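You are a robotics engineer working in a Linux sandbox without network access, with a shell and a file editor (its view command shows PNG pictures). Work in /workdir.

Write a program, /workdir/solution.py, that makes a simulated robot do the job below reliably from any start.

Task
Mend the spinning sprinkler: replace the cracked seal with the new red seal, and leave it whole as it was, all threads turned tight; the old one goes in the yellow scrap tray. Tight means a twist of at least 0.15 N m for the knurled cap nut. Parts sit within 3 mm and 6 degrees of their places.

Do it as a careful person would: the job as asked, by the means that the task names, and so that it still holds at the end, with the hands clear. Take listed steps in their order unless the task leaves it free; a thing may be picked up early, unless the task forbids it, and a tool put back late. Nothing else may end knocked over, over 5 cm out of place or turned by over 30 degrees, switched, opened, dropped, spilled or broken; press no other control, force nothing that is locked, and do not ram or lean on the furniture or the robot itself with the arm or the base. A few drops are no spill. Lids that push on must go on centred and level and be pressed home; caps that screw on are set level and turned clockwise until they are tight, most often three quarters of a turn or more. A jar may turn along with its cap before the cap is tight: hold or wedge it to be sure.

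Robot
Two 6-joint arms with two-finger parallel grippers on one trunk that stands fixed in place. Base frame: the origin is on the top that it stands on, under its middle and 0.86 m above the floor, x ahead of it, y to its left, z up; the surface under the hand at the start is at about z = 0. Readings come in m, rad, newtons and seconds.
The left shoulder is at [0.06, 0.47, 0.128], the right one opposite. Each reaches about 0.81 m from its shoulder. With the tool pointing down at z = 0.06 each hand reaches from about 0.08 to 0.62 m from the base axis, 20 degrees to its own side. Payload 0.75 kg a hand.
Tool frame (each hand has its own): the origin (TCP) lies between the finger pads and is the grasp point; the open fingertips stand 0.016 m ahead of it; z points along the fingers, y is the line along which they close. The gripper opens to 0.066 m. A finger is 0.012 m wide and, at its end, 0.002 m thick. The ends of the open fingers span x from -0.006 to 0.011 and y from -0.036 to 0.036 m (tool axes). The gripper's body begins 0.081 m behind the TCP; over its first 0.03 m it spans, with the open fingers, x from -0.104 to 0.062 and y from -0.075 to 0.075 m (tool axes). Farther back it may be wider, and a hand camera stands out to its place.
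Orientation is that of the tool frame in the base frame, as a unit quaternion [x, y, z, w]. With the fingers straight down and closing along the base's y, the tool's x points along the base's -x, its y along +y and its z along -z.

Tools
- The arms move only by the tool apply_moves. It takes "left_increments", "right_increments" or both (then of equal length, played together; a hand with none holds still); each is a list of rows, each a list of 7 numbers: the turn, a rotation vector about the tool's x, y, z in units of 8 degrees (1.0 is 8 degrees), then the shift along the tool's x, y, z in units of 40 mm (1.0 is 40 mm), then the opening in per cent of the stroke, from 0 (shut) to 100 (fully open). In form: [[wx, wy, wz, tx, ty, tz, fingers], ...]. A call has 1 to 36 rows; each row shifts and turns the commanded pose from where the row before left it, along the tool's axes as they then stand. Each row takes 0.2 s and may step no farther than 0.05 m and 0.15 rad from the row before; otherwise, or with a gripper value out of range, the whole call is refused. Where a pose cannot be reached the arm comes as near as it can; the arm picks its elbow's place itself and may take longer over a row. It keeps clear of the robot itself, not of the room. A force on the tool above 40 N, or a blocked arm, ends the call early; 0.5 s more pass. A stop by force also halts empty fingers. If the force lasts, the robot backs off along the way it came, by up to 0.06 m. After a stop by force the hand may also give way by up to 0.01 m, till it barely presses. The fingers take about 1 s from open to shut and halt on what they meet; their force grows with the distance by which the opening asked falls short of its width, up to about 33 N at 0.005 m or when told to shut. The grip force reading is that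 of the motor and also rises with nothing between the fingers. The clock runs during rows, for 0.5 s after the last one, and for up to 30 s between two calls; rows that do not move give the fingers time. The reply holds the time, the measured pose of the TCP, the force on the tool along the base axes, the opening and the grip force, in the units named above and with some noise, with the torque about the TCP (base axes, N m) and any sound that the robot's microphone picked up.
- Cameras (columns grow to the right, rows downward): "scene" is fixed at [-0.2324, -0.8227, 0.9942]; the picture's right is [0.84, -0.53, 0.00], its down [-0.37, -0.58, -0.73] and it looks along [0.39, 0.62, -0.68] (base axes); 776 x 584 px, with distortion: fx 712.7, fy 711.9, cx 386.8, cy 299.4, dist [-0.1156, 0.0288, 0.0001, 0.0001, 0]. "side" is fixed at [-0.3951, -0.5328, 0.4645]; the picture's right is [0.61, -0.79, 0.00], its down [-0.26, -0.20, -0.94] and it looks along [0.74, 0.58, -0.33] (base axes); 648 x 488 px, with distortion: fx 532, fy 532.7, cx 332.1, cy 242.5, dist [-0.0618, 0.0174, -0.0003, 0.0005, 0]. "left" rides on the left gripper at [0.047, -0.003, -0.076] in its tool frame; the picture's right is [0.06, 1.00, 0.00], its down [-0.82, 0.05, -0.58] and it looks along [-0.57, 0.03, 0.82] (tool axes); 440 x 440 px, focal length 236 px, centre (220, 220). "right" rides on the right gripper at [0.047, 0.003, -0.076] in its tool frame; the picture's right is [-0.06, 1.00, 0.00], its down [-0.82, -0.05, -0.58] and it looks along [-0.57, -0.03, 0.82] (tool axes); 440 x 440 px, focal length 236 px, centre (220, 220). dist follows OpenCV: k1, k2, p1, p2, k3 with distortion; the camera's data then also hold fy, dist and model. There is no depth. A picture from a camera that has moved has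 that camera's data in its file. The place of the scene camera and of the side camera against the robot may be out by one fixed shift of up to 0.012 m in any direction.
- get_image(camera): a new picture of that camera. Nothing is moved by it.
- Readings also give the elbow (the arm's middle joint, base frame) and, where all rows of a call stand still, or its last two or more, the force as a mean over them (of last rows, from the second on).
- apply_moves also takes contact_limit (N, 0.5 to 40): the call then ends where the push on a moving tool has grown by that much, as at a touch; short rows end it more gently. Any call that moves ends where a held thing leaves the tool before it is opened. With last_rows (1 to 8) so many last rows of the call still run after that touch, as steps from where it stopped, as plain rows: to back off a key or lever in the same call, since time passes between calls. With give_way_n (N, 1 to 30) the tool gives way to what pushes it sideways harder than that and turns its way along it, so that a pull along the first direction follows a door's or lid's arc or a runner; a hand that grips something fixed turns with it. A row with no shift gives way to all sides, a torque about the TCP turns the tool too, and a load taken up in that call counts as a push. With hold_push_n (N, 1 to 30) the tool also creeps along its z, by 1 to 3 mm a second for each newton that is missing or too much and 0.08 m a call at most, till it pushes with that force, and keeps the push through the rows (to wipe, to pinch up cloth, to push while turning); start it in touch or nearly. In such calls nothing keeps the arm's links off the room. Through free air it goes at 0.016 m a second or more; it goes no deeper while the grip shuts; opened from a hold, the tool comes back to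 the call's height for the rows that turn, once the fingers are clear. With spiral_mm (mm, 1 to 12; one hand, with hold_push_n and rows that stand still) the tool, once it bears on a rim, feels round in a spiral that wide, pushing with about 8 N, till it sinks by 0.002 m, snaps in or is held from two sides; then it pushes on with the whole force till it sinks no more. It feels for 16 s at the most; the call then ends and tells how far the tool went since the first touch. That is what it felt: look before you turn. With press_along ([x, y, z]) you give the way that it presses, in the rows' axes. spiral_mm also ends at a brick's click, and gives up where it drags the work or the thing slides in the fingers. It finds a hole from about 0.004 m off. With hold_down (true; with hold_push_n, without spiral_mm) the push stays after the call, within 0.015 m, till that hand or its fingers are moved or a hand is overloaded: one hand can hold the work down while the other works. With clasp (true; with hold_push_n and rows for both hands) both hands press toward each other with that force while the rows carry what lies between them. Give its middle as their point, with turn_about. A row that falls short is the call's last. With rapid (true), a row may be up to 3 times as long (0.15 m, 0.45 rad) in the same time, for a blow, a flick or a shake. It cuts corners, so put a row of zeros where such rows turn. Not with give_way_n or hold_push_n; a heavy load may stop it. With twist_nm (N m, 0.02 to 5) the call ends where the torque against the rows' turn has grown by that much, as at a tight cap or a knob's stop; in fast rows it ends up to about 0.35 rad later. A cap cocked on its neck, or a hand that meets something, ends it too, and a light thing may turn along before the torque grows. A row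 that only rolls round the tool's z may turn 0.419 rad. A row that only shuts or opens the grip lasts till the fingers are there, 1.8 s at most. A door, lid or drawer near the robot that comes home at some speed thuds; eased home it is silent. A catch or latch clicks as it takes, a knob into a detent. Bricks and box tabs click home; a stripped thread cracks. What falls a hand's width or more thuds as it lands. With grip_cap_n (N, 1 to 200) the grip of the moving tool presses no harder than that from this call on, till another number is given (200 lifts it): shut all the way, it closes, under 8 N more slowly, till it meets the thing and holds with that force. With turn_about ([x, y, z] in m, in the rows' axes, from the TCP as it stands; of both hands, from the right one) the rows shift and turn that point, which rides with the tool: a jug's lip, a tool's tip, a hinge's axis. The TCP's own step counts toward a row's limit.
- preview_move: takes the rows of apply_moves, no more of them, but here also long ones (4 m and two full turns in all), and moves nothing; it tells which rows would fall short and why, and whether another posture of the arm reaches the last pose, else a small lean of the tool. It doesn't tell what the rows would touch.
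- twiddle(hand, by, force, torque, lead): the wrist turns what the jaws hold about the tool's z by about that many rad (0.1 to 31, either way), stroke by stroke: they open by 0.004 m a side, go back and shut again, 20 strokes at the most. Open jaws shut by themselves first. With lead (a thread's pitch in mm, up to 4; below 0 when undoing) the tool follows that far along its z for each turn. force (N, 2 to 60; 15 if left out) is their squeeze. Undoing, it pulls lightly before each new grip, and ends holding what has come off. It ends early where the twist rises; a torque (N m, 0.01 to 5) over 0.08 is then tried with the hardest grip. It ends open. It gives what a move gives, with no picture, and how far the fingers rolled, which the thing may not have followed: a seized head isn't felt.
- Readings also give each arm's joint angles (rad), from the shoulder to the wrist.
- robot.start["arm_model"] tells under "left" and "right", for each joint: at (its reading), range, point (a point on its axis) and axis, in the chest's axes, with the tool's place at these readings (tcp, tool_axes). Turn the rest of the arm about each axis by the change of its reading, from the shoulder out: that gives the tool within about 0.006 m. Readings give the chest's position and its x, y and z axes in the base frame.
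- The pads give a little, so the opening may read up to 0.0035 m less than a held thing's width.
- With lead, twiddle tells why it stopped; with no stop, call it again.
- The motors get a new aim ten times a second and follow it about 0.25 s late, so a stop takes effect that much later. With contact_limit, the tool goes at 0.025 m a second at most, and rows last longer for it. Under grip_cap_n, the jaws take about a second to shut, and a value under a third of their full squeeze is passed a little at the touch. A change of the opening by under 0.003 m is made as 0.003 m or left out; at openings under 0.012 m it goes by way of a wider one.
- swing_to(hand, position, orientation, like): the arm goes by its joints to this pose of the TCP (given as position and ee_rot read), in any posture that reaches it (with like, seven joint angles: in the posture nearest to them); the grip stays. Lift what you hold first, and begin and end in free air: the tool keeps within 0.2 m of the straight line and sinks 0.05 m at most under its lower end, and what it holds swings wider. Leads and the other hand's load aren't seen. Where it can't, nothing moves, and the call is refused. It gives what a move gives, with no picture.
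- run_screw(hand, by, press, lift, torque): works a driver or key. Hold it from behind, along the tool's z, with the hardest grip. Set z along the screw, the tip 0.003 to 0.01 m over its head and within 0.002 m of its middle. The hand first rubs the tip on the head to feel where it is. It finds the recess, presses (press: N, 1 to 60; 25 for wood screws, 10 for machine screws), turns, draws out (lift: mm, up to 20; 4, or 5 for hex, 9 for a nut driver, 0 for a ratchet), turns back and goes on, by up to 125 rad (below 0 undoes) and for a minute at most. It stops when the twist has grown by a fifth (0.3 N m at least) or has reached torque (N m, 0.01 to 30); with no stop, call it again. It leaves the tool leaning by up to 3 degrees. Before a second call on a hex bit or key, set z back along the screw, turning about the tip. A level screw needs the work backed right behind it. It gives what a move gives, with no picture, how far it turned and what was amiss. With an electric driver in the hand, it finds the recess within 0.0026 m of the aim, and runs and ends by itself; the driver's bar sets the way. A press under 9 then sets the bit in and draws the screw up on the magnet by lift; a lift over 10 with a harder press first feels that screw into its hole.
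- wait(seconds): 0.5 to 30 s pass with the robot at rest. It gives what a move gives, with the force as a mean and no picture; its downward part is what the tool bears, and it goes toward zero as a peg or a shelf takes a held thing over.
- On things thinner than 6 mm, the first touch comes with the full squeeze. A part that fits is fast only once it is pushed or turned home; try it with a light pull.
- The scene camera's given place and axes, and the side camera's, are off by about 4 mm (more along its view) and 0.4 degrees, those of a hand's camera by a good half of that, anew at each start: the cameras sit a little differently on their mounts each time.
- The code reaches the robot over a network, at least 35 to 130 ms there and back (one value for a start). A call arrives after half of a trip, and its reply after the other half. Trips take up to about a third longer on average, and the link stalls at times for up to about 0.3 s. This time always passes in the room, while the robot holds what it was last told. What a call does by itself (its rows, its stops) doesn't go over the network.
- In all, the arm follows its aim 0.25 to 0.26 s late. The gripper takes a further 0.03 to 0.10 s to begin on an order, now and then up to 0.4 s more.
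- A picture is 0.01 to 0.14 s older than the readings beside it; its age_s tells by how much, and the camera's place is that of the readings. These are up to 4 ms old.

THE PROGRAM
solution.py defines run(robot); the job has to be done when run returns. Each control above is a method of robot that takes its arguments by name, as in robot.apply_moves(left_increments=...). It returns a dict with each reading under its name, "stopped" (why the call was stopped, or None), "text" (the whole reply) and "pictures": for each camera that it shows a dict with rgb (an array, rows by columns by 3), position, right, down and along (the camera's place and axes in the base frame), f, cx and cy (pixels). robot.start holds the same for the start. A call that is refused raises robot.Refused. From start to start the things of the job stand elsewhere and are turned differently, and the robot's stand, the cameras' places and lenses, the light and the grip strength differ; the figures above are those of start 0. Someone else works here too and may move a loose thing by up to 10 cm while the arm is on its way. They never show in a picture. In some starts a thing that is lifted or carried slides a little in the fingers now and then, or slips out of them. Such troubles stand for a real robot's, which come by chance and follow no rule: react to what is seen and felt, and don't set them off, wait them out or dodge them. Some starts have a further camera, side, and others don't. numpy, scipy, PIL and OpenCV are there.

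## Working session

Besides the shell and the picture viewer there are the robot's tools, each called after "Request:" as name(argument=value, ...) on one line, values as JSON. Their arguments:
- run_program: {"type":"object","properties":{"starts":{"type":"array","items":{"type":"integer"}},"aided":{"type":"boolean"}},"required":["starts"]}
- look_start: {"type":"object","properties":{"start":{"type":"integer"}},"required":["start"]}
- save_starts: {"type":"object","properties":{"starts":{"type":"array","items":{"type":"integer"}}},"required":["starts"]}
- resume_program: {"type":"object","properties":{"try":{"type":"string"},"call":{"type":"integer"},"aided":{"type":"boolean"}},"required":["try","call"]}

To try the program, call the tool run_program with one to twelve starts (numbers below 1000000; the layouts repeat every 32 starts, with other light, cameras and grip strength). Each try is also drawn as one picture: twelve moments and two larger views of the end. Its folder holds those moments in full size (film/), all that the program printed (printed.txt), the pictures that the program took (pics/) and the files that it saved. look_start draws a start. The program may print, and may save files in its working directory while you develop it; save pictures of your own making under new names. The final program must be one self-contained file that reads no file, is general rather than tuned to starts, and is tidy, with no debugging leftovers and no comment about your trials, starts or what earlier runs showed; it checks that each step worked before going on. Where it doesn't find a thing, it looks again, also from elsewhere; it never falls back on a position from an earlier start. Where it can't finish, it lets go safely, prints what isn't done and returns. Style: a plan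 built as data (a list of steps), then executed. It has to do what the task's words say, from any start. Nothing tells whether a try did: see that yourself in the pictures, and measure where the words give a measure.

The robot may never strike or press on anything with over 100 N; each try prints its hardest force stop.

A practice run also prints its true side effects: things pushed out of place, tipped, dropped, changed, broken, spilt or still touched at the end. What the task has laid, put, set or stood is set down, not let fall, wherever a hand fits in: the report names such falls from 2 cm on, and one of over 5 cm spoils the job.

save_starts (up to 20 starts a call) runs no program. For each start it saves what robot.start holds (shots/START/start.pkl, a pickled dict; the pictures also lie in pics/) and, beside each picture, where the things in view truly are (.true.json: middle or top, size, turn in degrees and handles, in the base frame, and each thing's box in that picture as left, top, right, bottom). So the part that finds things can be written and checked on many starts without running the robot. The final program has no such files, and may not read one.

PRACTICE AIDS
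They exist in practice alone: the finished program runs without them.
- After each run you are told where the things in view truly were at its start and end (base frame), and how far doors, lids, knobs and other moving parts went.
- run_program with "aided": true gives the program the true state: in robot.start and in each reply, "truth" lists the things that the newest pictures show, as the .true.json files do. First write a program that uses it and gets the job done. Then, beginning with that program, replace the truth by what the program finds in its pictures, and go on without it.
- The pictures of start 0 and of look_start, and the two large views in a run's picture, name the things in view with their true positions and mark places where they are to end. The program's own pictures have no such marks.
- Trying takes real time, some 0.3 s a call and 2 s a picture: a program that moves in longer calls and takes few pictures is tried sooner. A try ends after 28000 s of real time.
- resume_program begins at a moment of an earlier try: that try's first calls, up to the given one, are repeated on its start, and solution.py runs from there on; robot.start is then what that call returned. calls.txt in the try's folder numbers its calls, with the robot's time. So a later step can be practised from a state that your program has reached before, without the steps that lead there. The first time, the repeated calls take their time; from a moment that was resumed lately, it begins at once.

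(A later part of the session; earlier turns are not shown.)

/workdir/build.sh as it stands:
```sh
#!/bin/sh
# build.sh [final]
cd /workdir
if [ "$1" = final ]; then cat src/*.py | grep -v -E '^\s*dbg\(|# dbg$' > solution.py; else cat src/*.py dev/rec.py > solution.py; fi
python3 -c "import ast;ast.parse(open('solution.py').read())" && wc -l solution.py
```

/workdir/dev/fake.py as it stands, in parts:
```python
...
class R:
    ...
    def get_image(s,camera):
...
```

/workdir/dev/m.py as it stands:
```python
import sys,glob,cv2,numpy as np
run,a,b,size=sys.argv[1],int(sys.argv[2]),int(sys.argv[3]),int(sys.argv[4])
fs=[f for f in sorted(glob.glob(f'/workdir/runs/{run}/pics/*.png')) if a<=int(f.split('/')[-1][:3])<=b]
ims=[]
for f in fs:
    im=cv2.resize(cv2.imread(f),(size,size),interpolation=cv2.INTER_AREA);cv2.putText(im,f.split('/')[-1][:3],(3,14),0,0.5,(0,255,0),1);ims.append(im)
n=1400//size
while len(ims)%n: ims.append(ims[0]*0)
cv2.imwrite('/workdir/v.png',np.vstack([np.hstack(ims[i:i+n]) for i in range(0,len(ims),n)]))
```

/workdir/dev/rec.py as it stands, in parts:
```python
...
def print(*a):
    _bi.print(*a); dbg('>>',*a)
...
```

```bash
cd /workdir && ./build.sh final && grep -c "INJ\|dbg" solution.py; diff final_031.py solution.py; grep -n "find cap nut\|>>" runs/032_start76/dbg.txt | head -30 | cut -c1-170
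```

```text
1687 solution.py
0
481c481
< TRAY_RIM = 0.052
---
> TRAY_RIM, TRAY_HEIGHT = 0.052, 0.028
918c918
< # The corners of the gripper's body and wrist, and of the open fingers, in the tool frame.
---
> # The corners of the gripper's body and wrist, and of its open fingers and camera (tool frame).
922c922,923
<                     for x, y, z in ((-5, 22, 12), (8, 22, 12), (-10, 27, -10), (10, 27, -10))]) * MM
---
>                     for x, y, z in ((-5, 22, 12), (8, 22, 12), (-10, 27, -8), (10, 27, -8),
>                                     (14, 40, -14), (18, 50, -36), (70, 22, -65))]) * MM
1020a1022,1023
>         beside_rim = np.sign(self.gap_to_tray(place)) * self.gap_to_tray(fingers)
>         above_rim = fingers[..., 2] - place[2] - TRAY_HEIGHT
1025c1028
<                           5 * (np.abs(self.gap_to_tray(fingers)) - 3 * MM)])
---
>                           5 * (np.maximum(beside_rim, above_rim) - 3 * MM)])
1659c1662
< ATTEMPTS = 8
---
> ATTEMPTS = 12
67:[81] >> unscrew the cap nut and set it aside: the right arm was stopped: injected drop cap nut-off[ 0.26 -0.32  0.24]
80:[91] find cap nut [0.54] [ 264.88 -225.06    0.06] [-2.18 57.25]
89:[93] find cap nut [0.47] [ 260.17 -324.67    2.13] [-0.03 -0.02]
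98:[95] find cap nut [0.46] [ 174.17 -225.13    0.1 ] [ 0.05 -0.06]
107:[97] find cap nut [0.59] [ 263.65 -321.48    0.86] [57.25 -2.4 ]
116:[99] find cap nut [0.45] None None
125:[101] find cap nut [0.6] None None
132:[103] find cap nut [0.61] [ 260.29 -219.47    0.91] [-41.8   -7.54]
141:[105] find cap nut [0.45] None None
150:[107] find cap nut [0.6] None None
157:[109] find cap nut [0.6] None None
166:[111] find cap nut [0.6] None None
174:[113] find cap nut [0.6] None None
182:[115] find cap nut [0.6] None None
184:[117] find cap nut [0.6] None None
189:[120] find cap nut [0.6] None None
198:[123] find cap nut [0.6] None None
204:[125] find cap nut [0.6] None None
213:[127] find cap nut [0.71] [ 169.72 -300.36   -0.9 ] [  2.3  -32.72]
283:[197] find cap nut [0.45] None None
292:[199] find cap nut [0.6] None None
298:[201] find cap nut [0.6] None None
307:[203] find cap nut [0.6] None None
316:[205] find cap nut [0.6] None None
324:[207] find cap nut [0.6] None None
333:[209] find cap nut [0.6] None None
339:[212] find cap nut [0.6] None None
348:[215] find cap nut [0.6] None None
354:[217] find cap nut [0.6] None None
362:[219] find cap nut [0.63] [   3.66 -199.92   -5.98] [-57.27  -1.78]
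```

View /workdir/runs/032_start76/film.png

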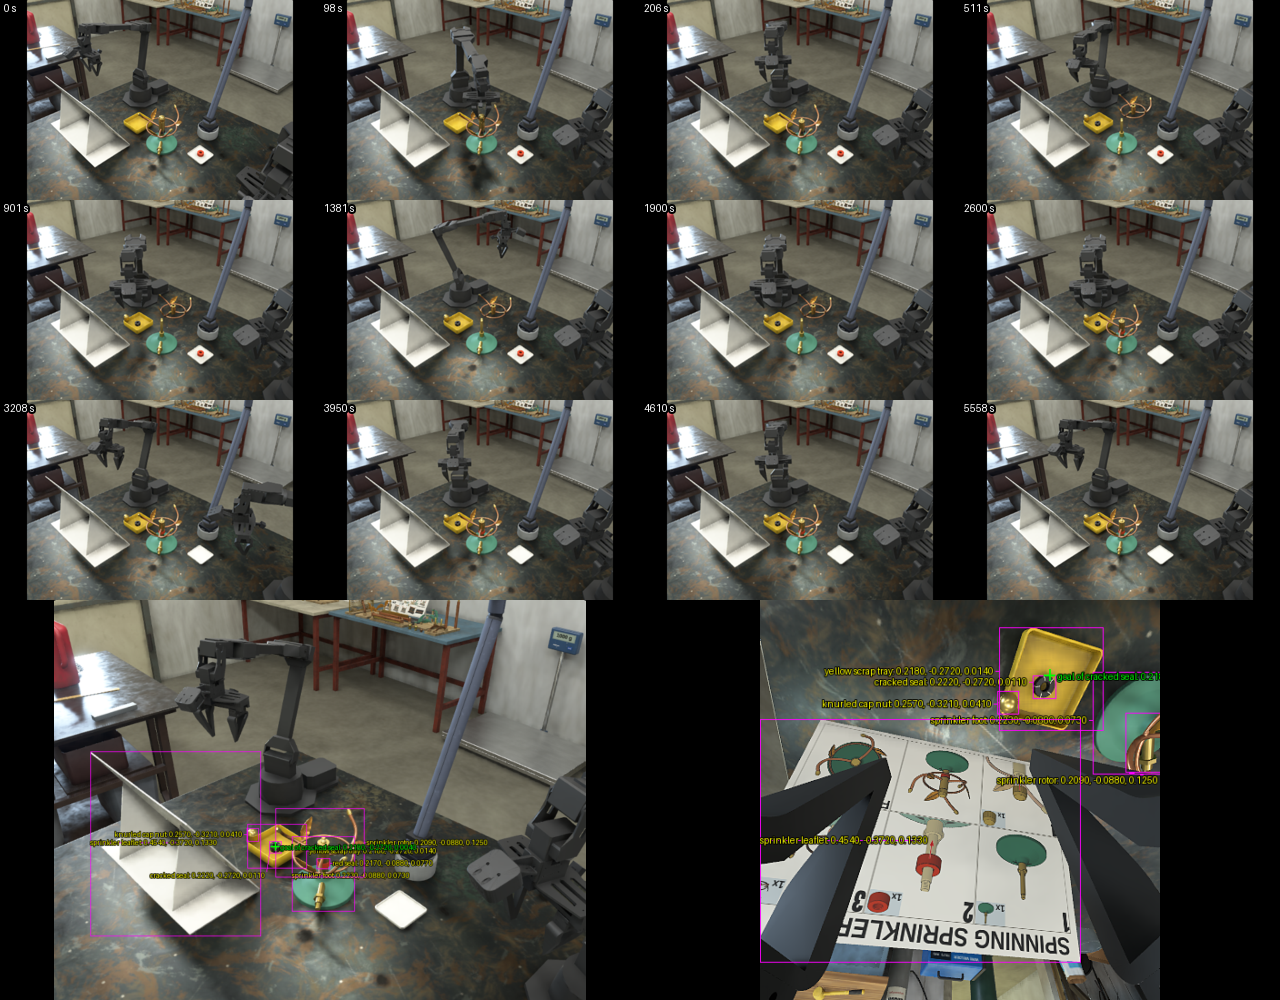

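Request:
run_program(starts=[212,213,214,215,216,217,218,219,220,221,222,223], aided=false)

```text
start 212: the program ran to its end; ended at 701 s after 447 calls; force stops 0; side effects: none; picture: runs/033_start212/film.png
truly, at the start (base frame, m): sprinkler foot middle [0.139, -0.023, 0.073], turned -89.0 degrees; red seal middle [0.215, 0.131, 0.011], turned -58.0 degrees; sprinkler rotor middle [0.125, -0.022, 0.125], turned -89.0 degrees; knurled cap nut middle [0.133, -0.023, 0.149], turned -89.0 degrees; cracked seal middle [0.133, -0.023, 0.077], turned -89.0 degrees; yellow scrap tray top [0.161, -0.233, 0.004], turned -120.0 degrees; sprinkler leaflet middle [0.587, -0.203, 0.133], turned -104.0 degrees; yellow scrap tray middle [0.161, -0.233, 0.014], turned -120.0 degrees
truly, at the end (base frame, m): sprinkler foot middle [0.139, -0.023, 0.073], turned -89.0 degrees; red seal middle [0.133, -0.023, 0.077], turned -61.0 degrees; sprinkler rotor middle [0.125, -0.022, 0.125], turned -89.0 degrees; knurled cap nut middle [0.133, -0.023, 0.149], turned -167.0 degrees; cracked seal middle [0.159, -0.232, 0.011], turned -87.0 degrees; yellow scrap tray top [0.161, -0.233, 0.004], turned -120.0 degrees; yellow scrap tray middle [0.161, -0.233, 0.014], turned -120.0 degrees; spares dish middle [0.215, 0.131, 0.004], turned -58.0 degrees; sprinkler leaflet middle [0.587, -0.203, 0.133], turned -104.0 degrees
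The sprinkler is mended.

start 213: the program ran to its end; ended at 2201 s after 1039 calls; force stops 0; side effects: sp nut on the floor; picture: runs/033_start213/film.png
truly, at the start (base frame, m): sprinkler foot middle [0.164, 0.038, 0.073], turned 73.0 degrees; red seal middle [0.101, -0.146, 0.011], turned 84.0 degrees; sprinkler rotor middle [0.176, 0.032, 0.125], turned 73.0 degrees; knurled cap nut middle [0.169, 0.036, 0.149], turned 73.0 degrees; cracked seal middle [0.169, 0.036, 0.077], turned 73.0 degrees; yellow scrap tray top [0.002, 0.215, 0.004], turned 99.0 degrees; spares dish middle [0.101, -0.146, 0.004], turned 84.0 degrees; yellow scrap tray middle [0.002, 0.215, 0.014], turned 99.0 degrees
truly, at the end (base frame, m): sprinkler foot middle [0.165, 0.039, 0.073], turned 74.0 degrees; red seal middle [0.17, 0.037, 0.077], turned 93.0 degrees; sprinkler rotor middle [0.177, 0.033, 0.125], turned 74.0 degrees; knurled cap nut middle [1.484, -1.958, -0.847], turned 39.0 degrees; cracked seal middle [0.002, 0.214, 0.011], turned -51.0 degrees; yellow scrap tray top [0.002, 0.215, 0.004], turned 99.0 degrees; spares dish middle [0.101, -0.146, 0.004], turned 84.0 degrees; yellow scrap tray middle [0.002, 0.215, 0.014], turned 99.0 degrees
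screw the cap nut tight: the fingers missed the cap nut
screw the cap nut tight: the cap nut is no longer where it was
screw the cap nut tight: the cap nut is nowhere to be seen
screw the cap nut tight: the cap nut cannot be made out
screw the cap nut tight: the cap nut is nowhere to be seen
screw the cap nut tight: the cap nut is nowhere to be seen
screw the cap nut tight: the cap nut is no longer where it was
screw the cap nut tight: the cap nut is nowhere to be seen
screw the cap nut tight: the cap nut is nowhere to be seen
screw the cap nut tight: the cap nut cannot be made out
screw the cap nut tight: the cap nut is no longer where it was
screw the cap nut tight: the cap nut is nowhere to be seen
Not done: screw the cap nut tight; look the sprinkler over

start 214: the program ran to its end; ended at 673 s after 434 calls; force stops 0; side effects: none; picture: runs/033_start214/film.png
truly, at the start (base frame, m): sprinkler foot middle [0.17, -0.037, 0.073], turned -83.0 degrees; red seal middle [0.163, 0.143, 0.011], turned -77.0 degrees; sprinkler rotor middle [0.157, -0.038, 0.125], turned -83.0 degrees; knurled cap nut middle [0.165, -0.038, 0.149], turned -83.0 degrees; cracked seal middle [0.165, -0.038, 0.077], turned -83.0 degrees; yellow scrap tray top [0.193, -0.274, 0.004], turned -118.0 degrees; yellow scrap tray middle [0.193, -0.274, 0.014], turned -118.0 degrees; sprinkler leaflet middle [0.576, -0.27, 0.133], turned -112.0 degrees
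truly, at the end (base frame, m): sprinkler foot middle [0.17, -0.037, 0.073], turned -84.0 degrees; red seal middle [0.164, -0.038, 0.077], turned -68.0 degrees; sprinkler rotor middle [0.157, -0.037, 0.125], turned -84.0 degrees; knurled cap nut middle [0.165, -0.038, 0.149], turned -176.0 degrees; cracked seal middle [0.194, -0.275, 0.011], turned -100.0 degrees; yellow scrap tray top [0.193, -0.273, 0.004], turned -118.0 degrees; yellow scrap tray middle [0.193, -0.273, 0.014], turned -118.0 degrees; sprinkler leaflet middle [0.576, -0.27, 0.133], turned -112.0 degrees; spares dish middle [0.163, 0.143, 0.004], turned -77.0 degrees
The sprinkler is mended.

start 215: the program ran to its end; ended at 689 s after 477 calls; force stops 0; side effects: none; picture: runs/033_start215/film.png
truly, at the start (base frame, m): sprinkler foot middle [0.183, -0.044, 0.073], turned -110.0 degrees; red seal middle [0.144, 0.14, 0.011], turned -62.0 degrees; sprinkler rotor middle [0.171, -0.038, 0.125], turned -110.0 degrees; knurled cap nut middle [0.178, -0.043, 0.149], turned -110.0 degrees; cracked seal middle [0.178, -0.043, 0.077], turned -110.0 degrees; yellow scrap tray top [0.218, -0.258, 0.004], turned -45.0 degrees; sprinkler leaflet middle [0.495, -0.252, 0.133], turned -78.0 degrees; yellow scrap tray middle [0.218, -0.258, 0.014], turned -45.0 degrees; spares dish middle [0.144, 0.14, 0.004], turned -62.0 degrees
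truly, at the end (base frame, m): sprinkler foot middle [0.183, -0.045, 0.073], turned -110.0 degrees; red seal middle [0.178, -0.043, 0.077], turned -68.0 degrees; sprinkler rotor middle [0.171, -0.038, 0.125], turned -110.0 degrees; knurled cap nut middle [0.178, -0.043, 0.149], turned -164.0 degrees; cracked seal middle [0.215, -0.255, 0.011], turned -149.0 degrees; yellow scrap tray top [0.219, -0.257, 0.004], turned -45.0 degrees; yellow scrap tray middle [0.219, -0.257, 0.014], turned -45.0 degrees; sprinkler leaflet middle [0.495, -0.252, 0.133], turned -78.0 degrees; spares dish middle [0.145, 0.14, 0.004], turned -62.0 degrees
The sprinkler is mended.

start 216: the program ran to its end; ended at 646 s after 427 calls; force stops 0; side effects: none; picture: runs/033_start216/film.png
truly, at the start (base frame, m): sprinkler foot middle [0.188, 0.1, 0.073], turned 89.0 degrees; red seal middle [0.107, -0.105, 0.011], turned 110.0 degrees; sprinkler rotor middle [0.202, 0.099, 0.125], turned 89.0 degrees; knurled cap nut middle [0.194, 0.1, 0.149], turned 89.0 degrees; cracked seal middle [0.194, 0.1, 0.077], turned 89.0 degrees; yellow scrap tray top [0.058, 0.282, 0.004], turned 73.0 degrees; yellow scrap tray middle [0.058, 0.282, 0.014], turned 73.0 degrees
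truly, at the end (base frame, m): sprinkler foot middle [0.188, 0.1, 0.073], turned 89.0 degrees; red seal middle [0.193, 0.1, 0.077], turned 111.0 degrees; sprinkler rotor middle [0.202, 0.099, 0.125], turned 89.0 degrees; knurled cap nut middle [0.193, 0.1, 0.149], turned 3.0 degrees; cracked seal middle [0.061, 0.281, 0.011], turned 78.0 degrees; yellow scrap tray top [0.058, 0.28, 0.004], turned 73.0 degrees; yellow scrap tray middle [0.058, 0.28, 0.014], turned 73.0 degrees; spares dish middle [0.106, -0.105, 0.004], turned 110.0 degrees
The sprinkler is mended.

start 217: the program ran to its end; ended at 674 s after 441 calls; force stops 0; side effects: none; picture: runs/033_start217/film.png
truly, at the start (base frame, m): sprinkler foot middle [0.162, -0.039, 0.073], turned -79.0 degrees; red seal middle [0.263, 0.139, 0.011], turned -77.0 degrees; sprinkler rotor middle [0.148, -0.04, 0.125], turned -79.0 degrees; knurled cap nut middle [0.156, -0.04, 0.149], turned -79.0 degrees; cracked seal middle [0.156, -0.04, 0.077], turned -79.0 degrees; yellow scrap tray top [0.156, -0.247, 0.004], turned -103.0 degrees; sprinkler leaflet middle [0.568, -0.314, 0.133], turned -111.0 degrees; spares dish middle [0.263, 0.139, 0.004], turned -77.0 degrees; yellow scrap tray middle [0.156, -0.247, 0.014], turned -103.0 degrees
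truly, at the end (base frame, m): sprinkler foot middle [0.162, -0.039, 0.073], turned -79.0 degrees; red seal middle [0.156, -0.04, 0.077], turned -116.0 degrees; sprinkler rotor middle [0.148, -0.039, 0.125], turned -78.0 degrees; knurled cap nut middle [0.156, -0.04, 0.149], turned -143.0 degrees; cracked seal middle [0.152, -0.246, 0.011], turned -86.0 degrees; yellow scrap tray top [0.156, -0.247, 0.004], turned -103.0 degrees; yellow scrap tray middle [0.156, -0.247, 0.014], turned -103.0 degrees; sprinkler leaflet middle [0.568, -0.314, 0.133], turned -111.0 degrees; spares dish middle [0.263, 0.14, 0.004], turned -77.0 degrees
The sprinkler is mended.

start 218: the program ran to its end; ended at 634 s after 420 calls; force stops 0; side effects: none; picture: runs/033_start218/film.png
truly, at the start (base frame, m): sprinkler foot middle [0.203, 0.041, 0.073], turned 116.0 degrees; red seal middle [0.226, -0.126, 0.011], turned 101.0 degrees; sprinkler rotor middle [0.216, 0.046, 0.125], turned 116.0 degrees; knurled cap nut middle [0.208, 0.044, 0.149], turned 116.0 degrees; cracked seal middle [0.208, 0.044, 0.077], turned 116.0 degrees; yellow scrap tray top [0.198, 0.232, 0.004], turned 85.0 degrees; spares dish middle [0.226, -0.126, 0.004], turned 101.0 degrees; yellow scrap tray middle [0.198, 0.232, 0.014], turned 85.0 degrees
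truly, at the end (base frame, m): sprinkler foot middle [0.201, 0.043, 0.073], turned 114.0 degrees; red seal middle [0.206, 0.045, 0.077], turned 115.0 degrees; sprinkler rotor middle [0.214, 0.047, 0.125], turned 115.0 degrees; knurled cap nut middle [0.206, 0.045, 0.149], turned 16.0 degrees; cracked seal middle [0.198, 0.23, 0.011], turned 143.0 degrees; yellow scrap tray top [0.199, 0.231, 0.004], turned 85.0 degrees; yellow scrap tray middle [0.199, 0.231, 0.014], turned 85.0 degrees; spares dish middle [0.226, -0.126, 0.004], turned 101.0 degrees
The sprinkler is mended.

start 219: the program ran to its end; ended at 650 s after 439 calls; force stops 0; side effects: none; picture: runs/033_start219/film.png
truly, at the start (base frame, m): sprinkler foot middle [0.151, -0.06, 0.073], turned -93.0 degrees; red seal middle [0.118, 0.16, 0.011], turned -71.0 degrees; sprinkler rotor middle [0.137, -0.058, 0.125], turned -93.0 degrees; knurled cap nut middle [0.145, -0.06, 0.149], turned -93.0 degrees; cracked seal middle [0.145, -0.06, 0.077], turned -93.0 degrees; yellow scrap tray top [0.154, -0.26, 0.004], turned -113.0 degrees; sprinkler leaflet middle [0.509, -0.29, 0.133], turned -93.0 degrees; yellow scrap tray middle [0.154, -0.26, 0.014], turned -113.0 degrees
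truly, at the end (base frame, m): sprinkler foot middle [0.15, -0.061, 0.073], turned -93.0 degrees; red seal middle [0.145, -0.06, 0.077], turned -62.0 degrees; sprinkler rotor middle [0.137, -0.058, 0.125], turned -94.0 degrees; knurled cap nut middle [0.145, -0.061, 0.149], turned 168.0 degrees; cracked seal middle [0.154, -0.262, 0.011], turned -91.0 degrees; yellow scrap tray top [0.154, -0.26, 0.004], turned -113.0 degrees; yellow scrap tray middle [0.154, -0.26, 0.014], turned -113.0 degrees; sprinkler leaflet middle [0.509, -0.29, 0.133], turned -93.0 degrees; spares dish middle [0.118, 0.161, 0.004], turned -72.0 degrees
The sprinkler is mended.

start 220: the program ran to its end; ended at 690 s after 447 calls; force stops 0; side effects: none; picture: runs/033_start220/film.png
truly, at the start (base frame, m): sprinkler foot middle [0.324, 0.004, 0.073], turned -84.0 degrees; red seal middle [0.168, 0.079, 0.011], turned -100.0 degrees; sprinkler rotor middle [0.311, 0.004, 0.125], turned -84.0 degrees; knurled cap nut middle [0.319, 0.004, 0.149], turned -84.0 degrees; cracked seal middle [0.319, 0.004, 0.077], turned -84.0 degrees; yellow scrap tray top [0.152, -0.133, 0.004], turned -108.0 degrees; sprinkler leaflet middle [0.45, -0.346, 0.133], turned -100.0 degrees; yellow scrap tray middle [0.152, -0.133, 0.014], turned -108.0 degrees; spares dish middle [0.168, 0.079, 0.004], turned -100.0 degrees
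truly, at the end (base frame, m): sprinkler foot middle [0.322, 0.0, 0.073], turned -86.0 degrees; red seal middle [0.317, 0.0, 0.077], turned -121.0 degrees; sprinkler rotor middle [0.309, 0.001, 0.125], turned -84.0 degrees; knurled cap nut middle [0.317, 0.0, 0.149], turned 150.0 degrees; cracked seal middle [0.15, -0.131, 0.011], turned -69.0 degrees; yellow scrap tray top [0.152, -0.131, 0.004], turned -108.0 degrees; sprinkler leaflet middle [0.45, -0.346, 0.133], turned -100.0 degrees; yellow scrap tray middle [0.152, -0.131, 0.014], turned -108.0 degrees; spares dish middle [0.167, 0.079, 0.004], turned -100.0 degrees
The sprinkler is mended.

start 221: the program ran to its end; ended at 708 s after 464 calls; force stops 0; side effects: none; picture: runs/033_start221/film.png
truly, at the start (base frame, m): sprinkler foot middle [0.325, -0.029, 0.073], turned -47.0 degrees; red seal middle [0.136, 0.115, 0.011], turned -86.0 degrees; sprinkler rotor middle [0.314, -0.037, 0.125], turned -47.0 degrees; knurled cap nut middle [0.321, -0.033, 0.149], turned -47.0 degrees; cracked seal middle [0.321, -0.033, 0.077], turned -47.0 degrees; yellow scrap tray top [0.063, -0.168, 0.004], turned -68.0 degrees; spares dish middle [0.136, 0.115, 0.004], turned -86.0 degrees; sprinkler leaflet middle [0.588, -0.217, 0.133], turned -94.0 degrees; yellow scrap tray middle [0.063, -0.168, 0.014], turned -68.0 degrees
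truly, at the end (base frame, m): sprinkler foot middle [0.327, -0.032, 0.073], turned -49.0 degrees; red seal middle [0.322, -0.036, 0.077], turned -80.0 degrees; sprinkler rotor middle [0.315, -0.04, 0.125], turned -51.0 degrees; knurled cap nut middle [0.322, -0.036, 0.149], turned 140.0 degrees; cracked seal middle [0.063, -0.165, 0.011], turned -64.0 degrees; yellow scrap tray top [0.063, -0.168, 0.004], turned -68.0 degrees; yellow scrap tray middle [0.063, -0.168, 0.014], turned -68.0 degrees; sprinkler leaflet middle [0.588, -0.217, 0.133], turned -94.0 degrees; spares dish middle [0.135, 0.116, 0.004], turned -86.0 degrees
The sprinkler is mended.

start 222: the program ran to its end; ended at 747 s after 511 calls; force stops 0; side effects: none; picture: runs/033_start222/film.png
truly, at the start (base frame, m): sprinkler foot middle [0.353, 0.012, 0.073], turned -90.0 degrees; red seal middle [0.208, 0.163, 0.011], turned -79.0 degrees; sprinkler rotor middle [0.34, 0.013, 0.125], turned -90.0 degrees; knurled cap nut middle [0.348, 0.012, 0.149], turned -90.0 degrees; cracked seal middle [0.348, 0.012, 0.077], turned -90.0 degrees; yellow scrap tray top [0.112, -0.122, 0.004], turned -113.0 degrees; spares dish middle [0.208, 0.163, 0.004], turned -79.0 degrees; yellow scrap tray middle [0.112, -0.122, 0.014], turned -113.0 degrees; sprinkler leaflet middle [0.593, -0.263, 0.133], turned -95.0 degrees
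truly, at the end (base frame, m): sprinkler foot middle [0.352, 0.012, 0.073], turned -89.0 degrees; red seal middle [0.346, 0.011, 0.077], turned -67.0 degrees; sprinkler rotor middle [0.338, 0.013, 0.125], turned -89.0 degrees; knurled cap nut middle [0.346, 0.011, 0.149], turned 162.0 degrees; cracked seal middle [0.112, -0.121, 0.011], turned -42.0 degrees; yellow scrap tray top [0.109, -0.12, 0.004], turned -113.0 degrees; spares dish middle [0.208, 0.162, 0.004], turned -79.0 degrees; sprinkler leaflet middle [0.593, -0.263, 0.133], turned -95.0 degrees; yellow scrap tray middle [0.109, -0.12, 0.014], turned -113.0 degrees
put the rotor back: the left arm was stopped: stopped in row 5 (left hand): the held thing left the tool; the commanded pose is now the measured one
The sprinkler is mended.

start 223: the program ran to its end; ended at 719 s after 471 calls; force stops 0; side effects: none; picture: runs/033_start223/film.png
truly, at the start (base frame, m): sprinkler foot middle [0.304, 0.117, 0.073], turned -75.0 degrees; red seal middle [0.037, 0.126, 0.011], turned -73.0 degrees; sprinkler rotor middle [0.29, 0.115, 0.125], turned -75.0 degrees; knurled cap nut middle [0.299, 0.116, 0.149], turned -75.0 degrees; cracked seal middle [0.299, 0.116, 0.077], turned -75.0 degrees; yellow scrap tray top [0.152, -0.067, 0.004], turned -59.0 degrees; sprinkler leaflet middle [0.547, -0.353, 0.133], turned -98.0 degrees; spares dish middle [0.037, 0.126, 0.004], turned -73.0 degrees
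truly, at the end (base frame, m): sprinkler foot middle [0.304, 0.117, 0.073], turned -74.0 degrees; red seal middle [0.299, 0.115, 0.077], turned -19.0 degrees; sprinkler rotor middle [0.291, 0.114, 0.125], turned -75.0 degrees; knurled cap nut middle [0.299, 0.115, 0.149], turned -159.0 degrees; cracked seal middle [0.147, -0.067, 0.011], turned -93.0 degrees; yellow scrap tray top [0.152, -0.068, 0.004], turned -59.0 degrees; sprinkler leaflet middle [0.547, -0.353, 0.133], turned -98.0 degrees
The sprinkler is mended.
```

```bash
cd /workdir && cp solution.py final_033.py && cp -r src src_033 && ls runs/033_start213/pics | grep png | head -70 | tr '\n' ' ' | cut -c420-; python3 dev/m.py 033_start213 355 425 280
```

```text
ft.png 1041_left.png 1043_left.png 1045_left.png 1047_left.png 1049_left.png 1051_left.png 1053_left.png 1055_left.png 1057_left.png 1061_left.png 1068_left.png 1070_left.png 1074_right.png 1076_right.png 1078_right.png 1080_right.png 1082_right.png 1085_right.png 1087_right.png 1090_right.png 1093_left.png 1095_left.png 1097_left.png 1099_left.png 1101_left.png 1103_left.png 1106_left.png 121_left.png 126_left.png 128_left.png 160_left.png 165_left.png 167_left.png 191_left.png 194_left.png 199_left.png 204_left.png 224_left.png 227_left.png 
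```

View /workdir/v.png

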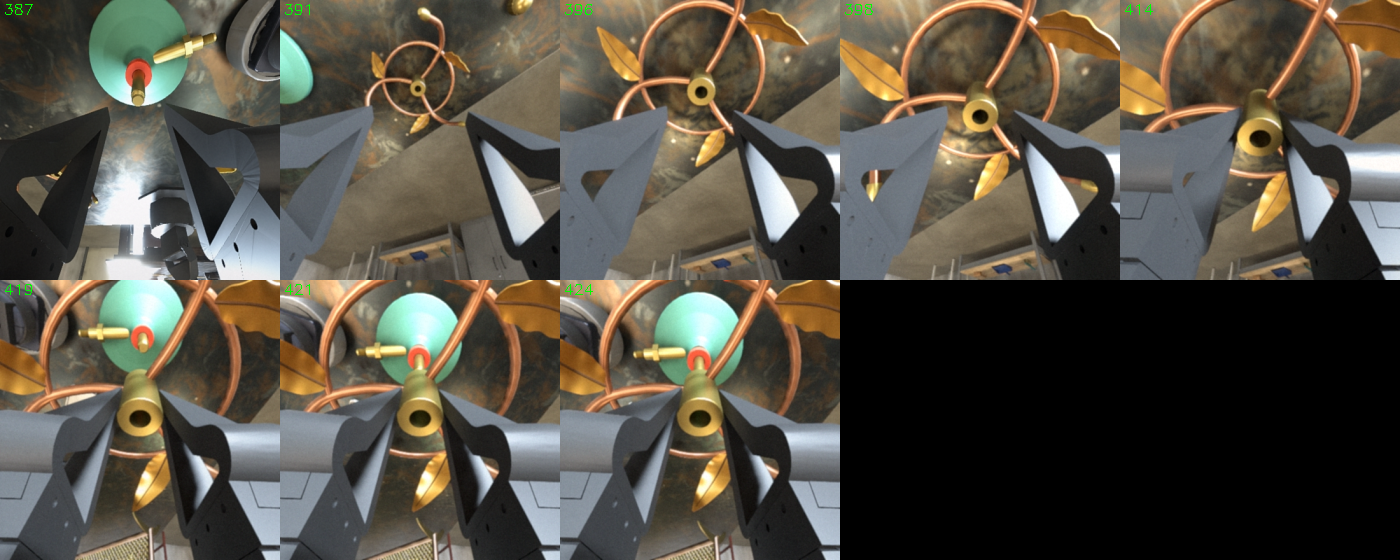

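```bash
cd /workdir && sed -i "s/int(f.split('\/')\[-1\]\[:3\])/int(f.split('\/')[-1].split('_')[0])/" dev/m.py && python3 dev/m.py 033_start213 440 530 340; ls runs/033_start213/pics | grep png | sort -n | awk -F_ '$1>=80 && $1<=540' | tr '\n' ' '
```

```text
089_left.png 100_left.png 121_left.png 126_left.png 128_left.png 160_left.png 165_left.png 167_left.png 191_left.png 194_left.png 199_left.png 204_left.png 224_left.png 227_left.png 231_left.png 240_left.png 244_left.png 248_left.png 269_left.png 271_left.png 275_left.png 279_left.png 281_left.png 310_left.png 313_right.png 317_right.png 319_right.png 332_right.png 337_right.png 339_right.png 343_right.png 387_right.png 391_left.png 396_left.png 398_left.png 414_left.png 419_left.png 421_left.png 424_left.png 458_left.png 461_left.png 464_left.png 467_left.png 482_left.png 485_left.png 489_left.png 491_left.png 506_left.png 510_left.png 512_left.png 515_left.png 535_left.png 
```

View /workdir/v.png

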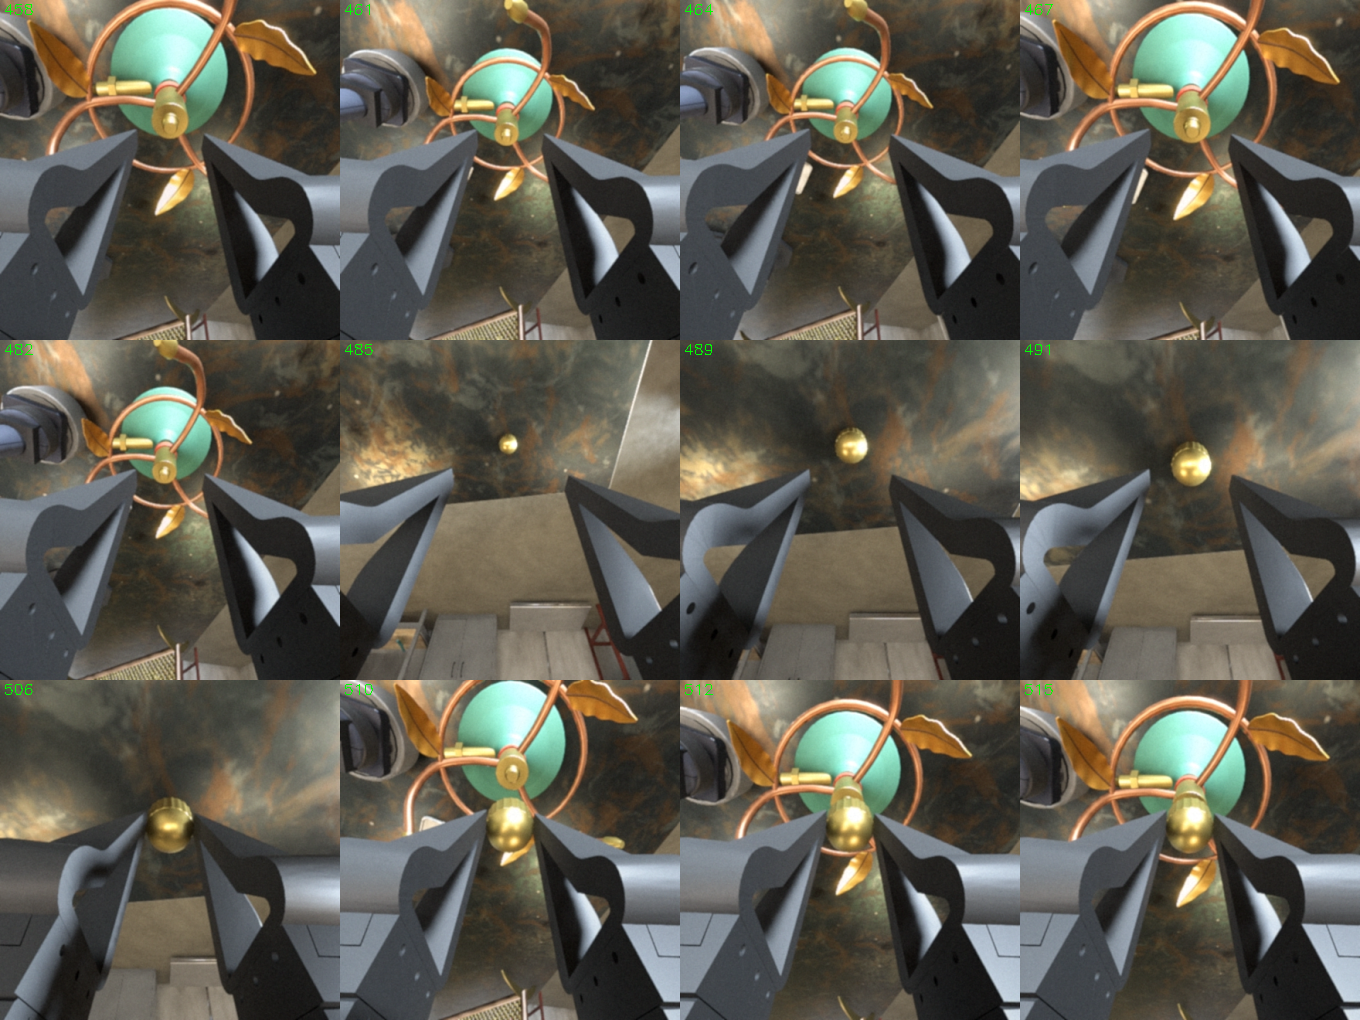

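```bash
cd /workdir && ls runs/033_start213/pics | grep png | sort -n | awk -F_ '$1>=510 && $1<=580' | tr '\n' ' '; python3 - <<'E'
import cv2,glob,numpy as np
fs=sorted(glob.glob('runs/033_start213/pics/*_left.png'),key=lambda f:int(f.split('/')[-1].split('_')[0]))
fs=[f for f in fs if 506<=int(f.split('/')[-1].split('_')[0])][:9]
ims=[]
for i,f in enumerate(fs):
    im=cv2.imread(f)
    im=cv2.resize(im[100:280,130:310] if i<5 else im,(450,450),interpolation=cv2.INTER_CUBIC);cv2.putText(im,f.split('/')[-1][:3],(3,14),0,0.5,(0,255,0),1);ims.append(im)
cv2.imwrite('v.png',np.vstack([np.hstack(ims[i:i+3]) for i in (0,3,6)]))
E
grep -n get_image runs/033_start213/calls.txt | sed -n 52,62p | tr '\n' ';'; echo; sed -n 440,485p runs/033_start213/calls.txt | awk '{printf "%s@%s %s; ",$1,$2,substr($4,1,3)}'
```

```text
510_left.png 512_left.png 515_left.png 535_left.png 549_left.png 552_left.png 555_left.png 557_left.png 559_left.png 563_left.png 570_left.png 573_left.png 579_right.png 411:411 598.2 s get_image;414:414 601.5 s get_image;417:417 605.4 s get_image;420:420 608.7 s get_image;434:434 625.6 s get_image;437:437 632.5 s get_image;441:441 641.0 s get_image;443:443 642.9 s get_image;457:457 657.8 s get_image;461:461 666.6 s get_image;463:463 668.4 s get_image;
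440@640.9 app; 441@641.0 get; 442@642.9 app; 443@642.9 get; 444@644.0 app; 445@645.1 app; 446@646.1 app; 447@647.0 app; 448@648.0 app; 449@649.4 app; 450@650.7 app; 451@651.9 app; 452@652.9 app; 453@653.8 app; 454@654.8 app; 455@656.3 app; 456@657.7 app; 457@657.8 get; 458@660.2 app; 459@665.0 app; 460@666.6 app; 461@666.6 get; 462@668.3 app; 463@668.4 get; 464@670.1 app; 465@671.5 app; 466@671.5 get; 467@672.9 app; 468@674.2 app; 469@675.2 app; 470@676.5 app; 471@677.5 app; 472@678.5 app; 473@679.9 app; 474@681.0 app; 475@682.0 app; 476@683.4 app; 477@684.3 app; 478@685.3 app; 479@687.5 app; 480@689.6 app; 481@691.4 app; 482@692.4 app; 483@693.9 app; 484@697.1 app; 485@697.3 get; 
```

View /workdir/v.png

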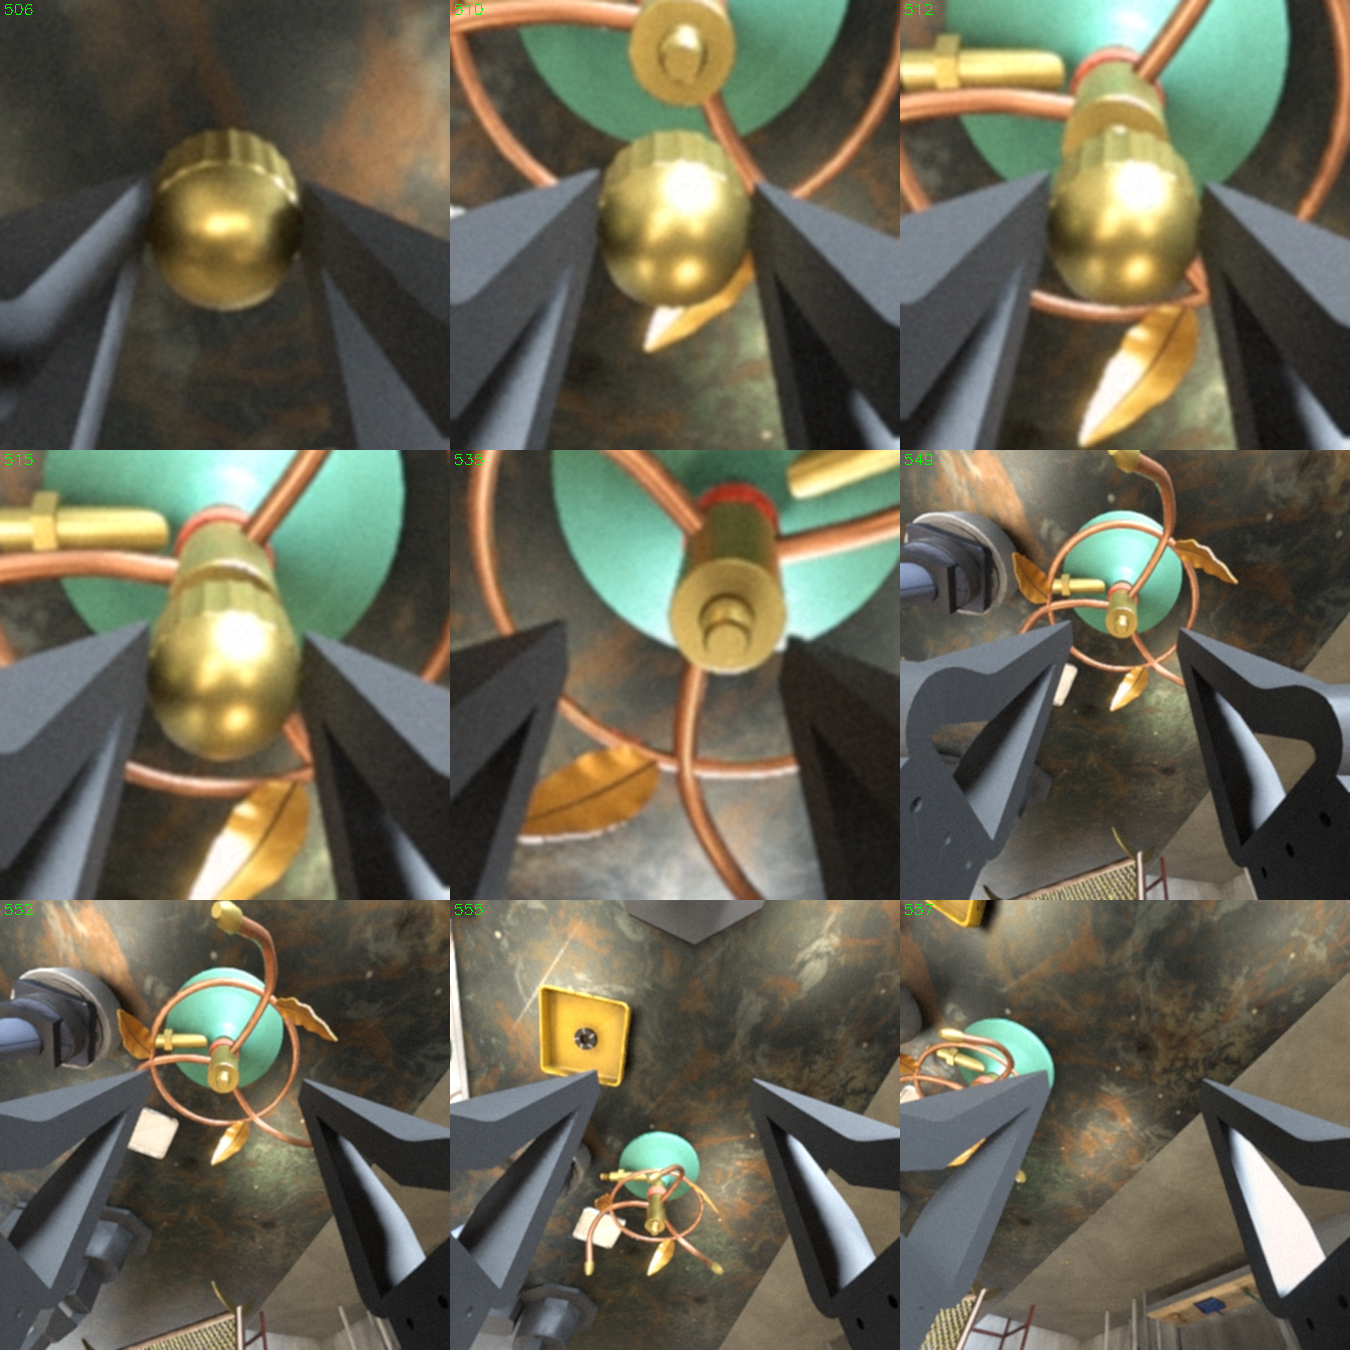

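```bash
cd /workdir && cat > dev/probe.py <<'E'
def run(robot):
    s=robot.start
    print({k:s[k] for k in ('left_position','left_wrist_force','left_moment','left_width','left_joint angles') if k in s})
    r=robot.get_image(camera='left')
    for t in r.get('truth') or []:
        if any(n in t['name'] for n in ('nut','red')): print(t['name'],t.get('centre'),t.get('foot_top_z'),t.get('tilt'))
E
cp dev/probe.py solution.py
```

```text
(no output)
```

Request:
resume_program(try="033_start213", call=478, aided=true)

```text
start 213: the program ran to its end; ended at 685 s after 1 calls; force stops 0; side effects: sp nut is still touched; picture: runs/034_start213/film.png
truly, at the start (base frame, m): sprinkler foot middle [0.164, 0.038, 0.073], turned 73.0 degrees; red seal middle [0.101, -0.146, 0.011], turned 84.0 degrees; sprinkler rotor middle [0.176, 0.032, 0.125], turned 73.0 degrees; knurled cap nut middle [0.169, 0.036, 0.149], turned 73.0 degrees; cracked seal middle [0.169, 0.036, 0.077], turned 73.0 degrees; yellow scrap tray top [0.002, 0.215, 0.004], turned 99.0 degrees; spares dish middle [0.101, -0.146, 0.004], turned 84.0 degrees; yellow scrap tray middle [0.002, 0.215, 0.014], turned 99.0 degrees
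truly, at the end (base frame, m): sprinkler foot middle [0.165, 0.039, 0.073], turned 74.0 degrees; red seal middle [0.17, 0.037, 0.077], turned 93.0 degrees; sprinkler rotor middle [0.177, 0.033, 0.125], turned 74.0 degrees; knurled cap nut middle [0.177, 0.032, 0.158], turned -6.0 degrees; cracked seal middle [0.002, 0.214, 0.011], turned -51.0 degrees; yellow scrap tray top [0.002, 0.215, 0.004], turned 99.0 degrees; spares dish middle [0.101, -0.146, 0.004], turned 84.0 degrees; yellow scrap tray middle [0.002, 0.215, 0.014], turned 99.0 degrees; sprinkler leaflet middle [-0.259, 0.137, 0.133], turned 96.0 degrees
{'left_position': [0.1794, 0.0366, 0.1716], 'left_wrist_force': [3.2, -11.4, 15.3], 'left_moment': [0.21, 0.11, 0.01], 'left_width': 0.0265, 'left_joint angles': [1.306, 0.38, 0.0, 1.237, -0.007, 1.609, -0.007]}
red seal [0.17, 0.037, 0.077] [0.07, 0.084] 0
knurled cap nut [0.177, 0.032, 0.158] [0.14, 0.175] 16
```

Request:
resume_program(try="033_start213", call=482, aided=true)

```text
start 213: the program ran to its end; ended at 692 s after 1 calls; force stops 0; side effects: sp nut is still touched; picture: runs/035_start213/film.png
truly, at the start (base frame, m): sprinkler foot middle [0.164, 0.038, 0.073], turned 73.0 degrees; red seal middle [0.101, -0.146, 0.011], turned 84.0 degrees; sprinkler rotor middle [0.176, 0.032, 0.125], turned 73.0 degrees; knurled cap nut middle [0.169, 0.036, 0.149], turned 73.0 degrees; cracked seal middle [0.169, 0.036, 0.077], turned 73.0 degrees; yellow scrap tray top [0.002, 0.215, 0.004], turned 99.0 degrees; spares dish middle [0.101, -0.146, 0.004], turned 84.0 degrees; yellow scrap tray middle [0.002, 0.215, 0.014], turned 99.0 degrees
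truly, at the end (base frame, m): sprinkler foot middle [0.165, 0.039, 0.073], turned 74.0 degrees; red seal middle [0.17, 0.037, 0.077], turned 93.0 degrees; sprinkler rotor middle [0.177, 0.033, 0.125], turned 74.0 degrees; knurled cap nut middle [0.175, 0.035, 0.161], turned -91.0 degrees; cracked seal middle [0.002, 0.214, 0.011], turned -51.0 degrees; yellow scrap tray top [0.002, 0.215, 0.004], turned 99.0 degrees; spares dish middle [0.101, -0.146, 0.004], turned 84.0 degrees; yellow scrap tray middle [0.002, 0.215, 0.014], turned 99.0 degrees; sprinkler leaflet middle [-0.259, 0.137, 0.133], turned 96.0 degrees
{'left_position': [0.1768, 0.0388, 0.1749], 'left_wrist_force': [-1.4, 2.5, -4.3], 'left_moment': [0.06, 0.15, -0.01], 'left_width': 0.0262, 'left_joint angles': [1.344, 0.318, 0.0, 1.323, -0.087, 1.518, -1.461]}
red seal [0.17, 0.037, 0.077] [0.07, 0.084] 0
knurled cap nut [0.175, 0.035, 0.161] [0.143, 0.179] 17
```

Request:
resume_program(try="033_start213", call=466, aided=true)

```text
start 213: the program ran to its end; ended at 672 s after 1 calls; force stops 0; side effects: sp nut is still touched; picture: runs/036_start213/film.png
truly, at the start (base frame, m): sprinkler foot middle [0.164, 0.038, 0.073], turned 73.0 degrees; red seal middle [0.101, -0.146, 0.011], turned 84.0 degrees; sprinkler rotor middle [0.176, 0.032, 0.125], turned 73.0 degrees; knurled cap nut middle [0.169, 0.036, 0.149], turned 73.0 degrees; cracked seal middle [0.169, 0.036, 0.077], turned 73.0 degrees; yellow scrap tray top [0.002, 0.215, 0.004], turned 99.0 degrees; spares dish middle [0.101, -0.146, 0.004], turned 84.0 degrees; yellow scrap tray middle [0.002, 0.215, 0.014], turned 99.0 degrees
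truly, at the end (base frame, m): sprinkler foot middle [0.165, 0.039, 0.073], turned 74.0 degrees; red seal middle [0.17, 0.037, 0.077], turned 93.0 degrees; sprinkler rotor middle [0.177, 0.033, 0.125], turned 74.0 degrees; knurled cap nut middle [0.171, 0.035, 0.162], turned -12.0 degrees; cracked seal middle [0.002, 0.214, 0.011], turned -51.0 degrees; yellow scrap tray top [0.002, 0.215, 0.004], turned 99.0 degrees; spares dish middle [0.101, -0.146, 0.004], turned 84.0 degrees; yellow scrap tray middle [0.002, 0.215, 0.014], turned 99.0 degrees; sprinkler leaflet middle [-0.259, 0.137, 0.133], turned 96.0 degrees
{'left_position': [0.1728, 0.0395, 0.1766], 'left_wrist_force': [0.0, -2.7, 2.9], 'left_moment': [-0.15, -0.13, 0.01], 'left_width': 0.0267, 'left_joint angles': [1.314, 0.384, 0.0, 1.216, 0.002, 1.653, 0.002]}
red seal [0.17, 0.037, 0.077] [0.07, 0.084] 0
knurled cap nut [0.171, 0.035, 0.162] [0.148, 0.177] 5
```

Request:
resume_program(try="033_start213", call=470, aided=true)

```text
start 213: the program ran to its end; ended at 677 s after 1 calls; force stops 0; side effects: sp nut is still touched; picture: runs/037_start213/film.png
truly, at the start (base frame, m): sprinkler foot middle [0.164, 0.038, 0.073], turned 73.0 degrees; red seal middle [0.101, -0.146, 0.011], turned 84.0 degrees; sprinkler rotor middle [0.176, 0.032, 0.125], turned 73.0 degrees; knurled cap nut middle [0.169, 0.036, 0.149], turned 73.0 degrees; cracked seal middle [0.169, 0.036, 0.077], turned 73.0 degrees; yellow scrap tray top [0.002, 0.215, 0.004], turned 99.0 degrees; spares dish middle [0.101, -0.146, 0.004], turned 84.0 degrees; yellow scrap tray middle [0.002, 0.215, 0.014], turned 99.0 degrees
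truly, at the end (base frame, m): sprinkler foot middle [0.165, 0.039, 0.073], turned 74.0 degrees; red seal middle [0.17, 0.037, 0.077], turned 93.0 degrees; sprinkler rotor middle [0.177, 0.033, 0.125], turned 74.0 degrees; knurled cap nut middle [0.17, 0.036, 0.159], turned -11.0 degrees; cracked seal middle [0.002, 0.214, 0.011], turned -51.0 degrees; yellow scrap tray top [0.002, 0.215, 0.004], turned 99.0 degrees; spares dish middle [0.101, -0.146, 0.004], turned 84.0 degrees; yellow scrap tray middle [0.002, 0.215, 0.014], turned 99.0 degrees; sprinkler leaflet middle [-0.259, 0.137, 0.133], turned 96.0 degrees
{'left_position': [0.1724, 0.0397, 0.1731], 'left_wrist_force': [2.3, -14.5, 3.5], 'left_moment': [0.28, 0.12, -0.04], 'left_width': 0.0267, 'left_joint angles': [1.316, 0.382, 0.0, 1.232, -0.002, 1.639, 0.0]}
red seal [0.17, 0.037, 0.077] [0.07, 0.084] 0
knurled cap nut [0.17, 0.036, 0.159] [0.144, 0.174] 6
```

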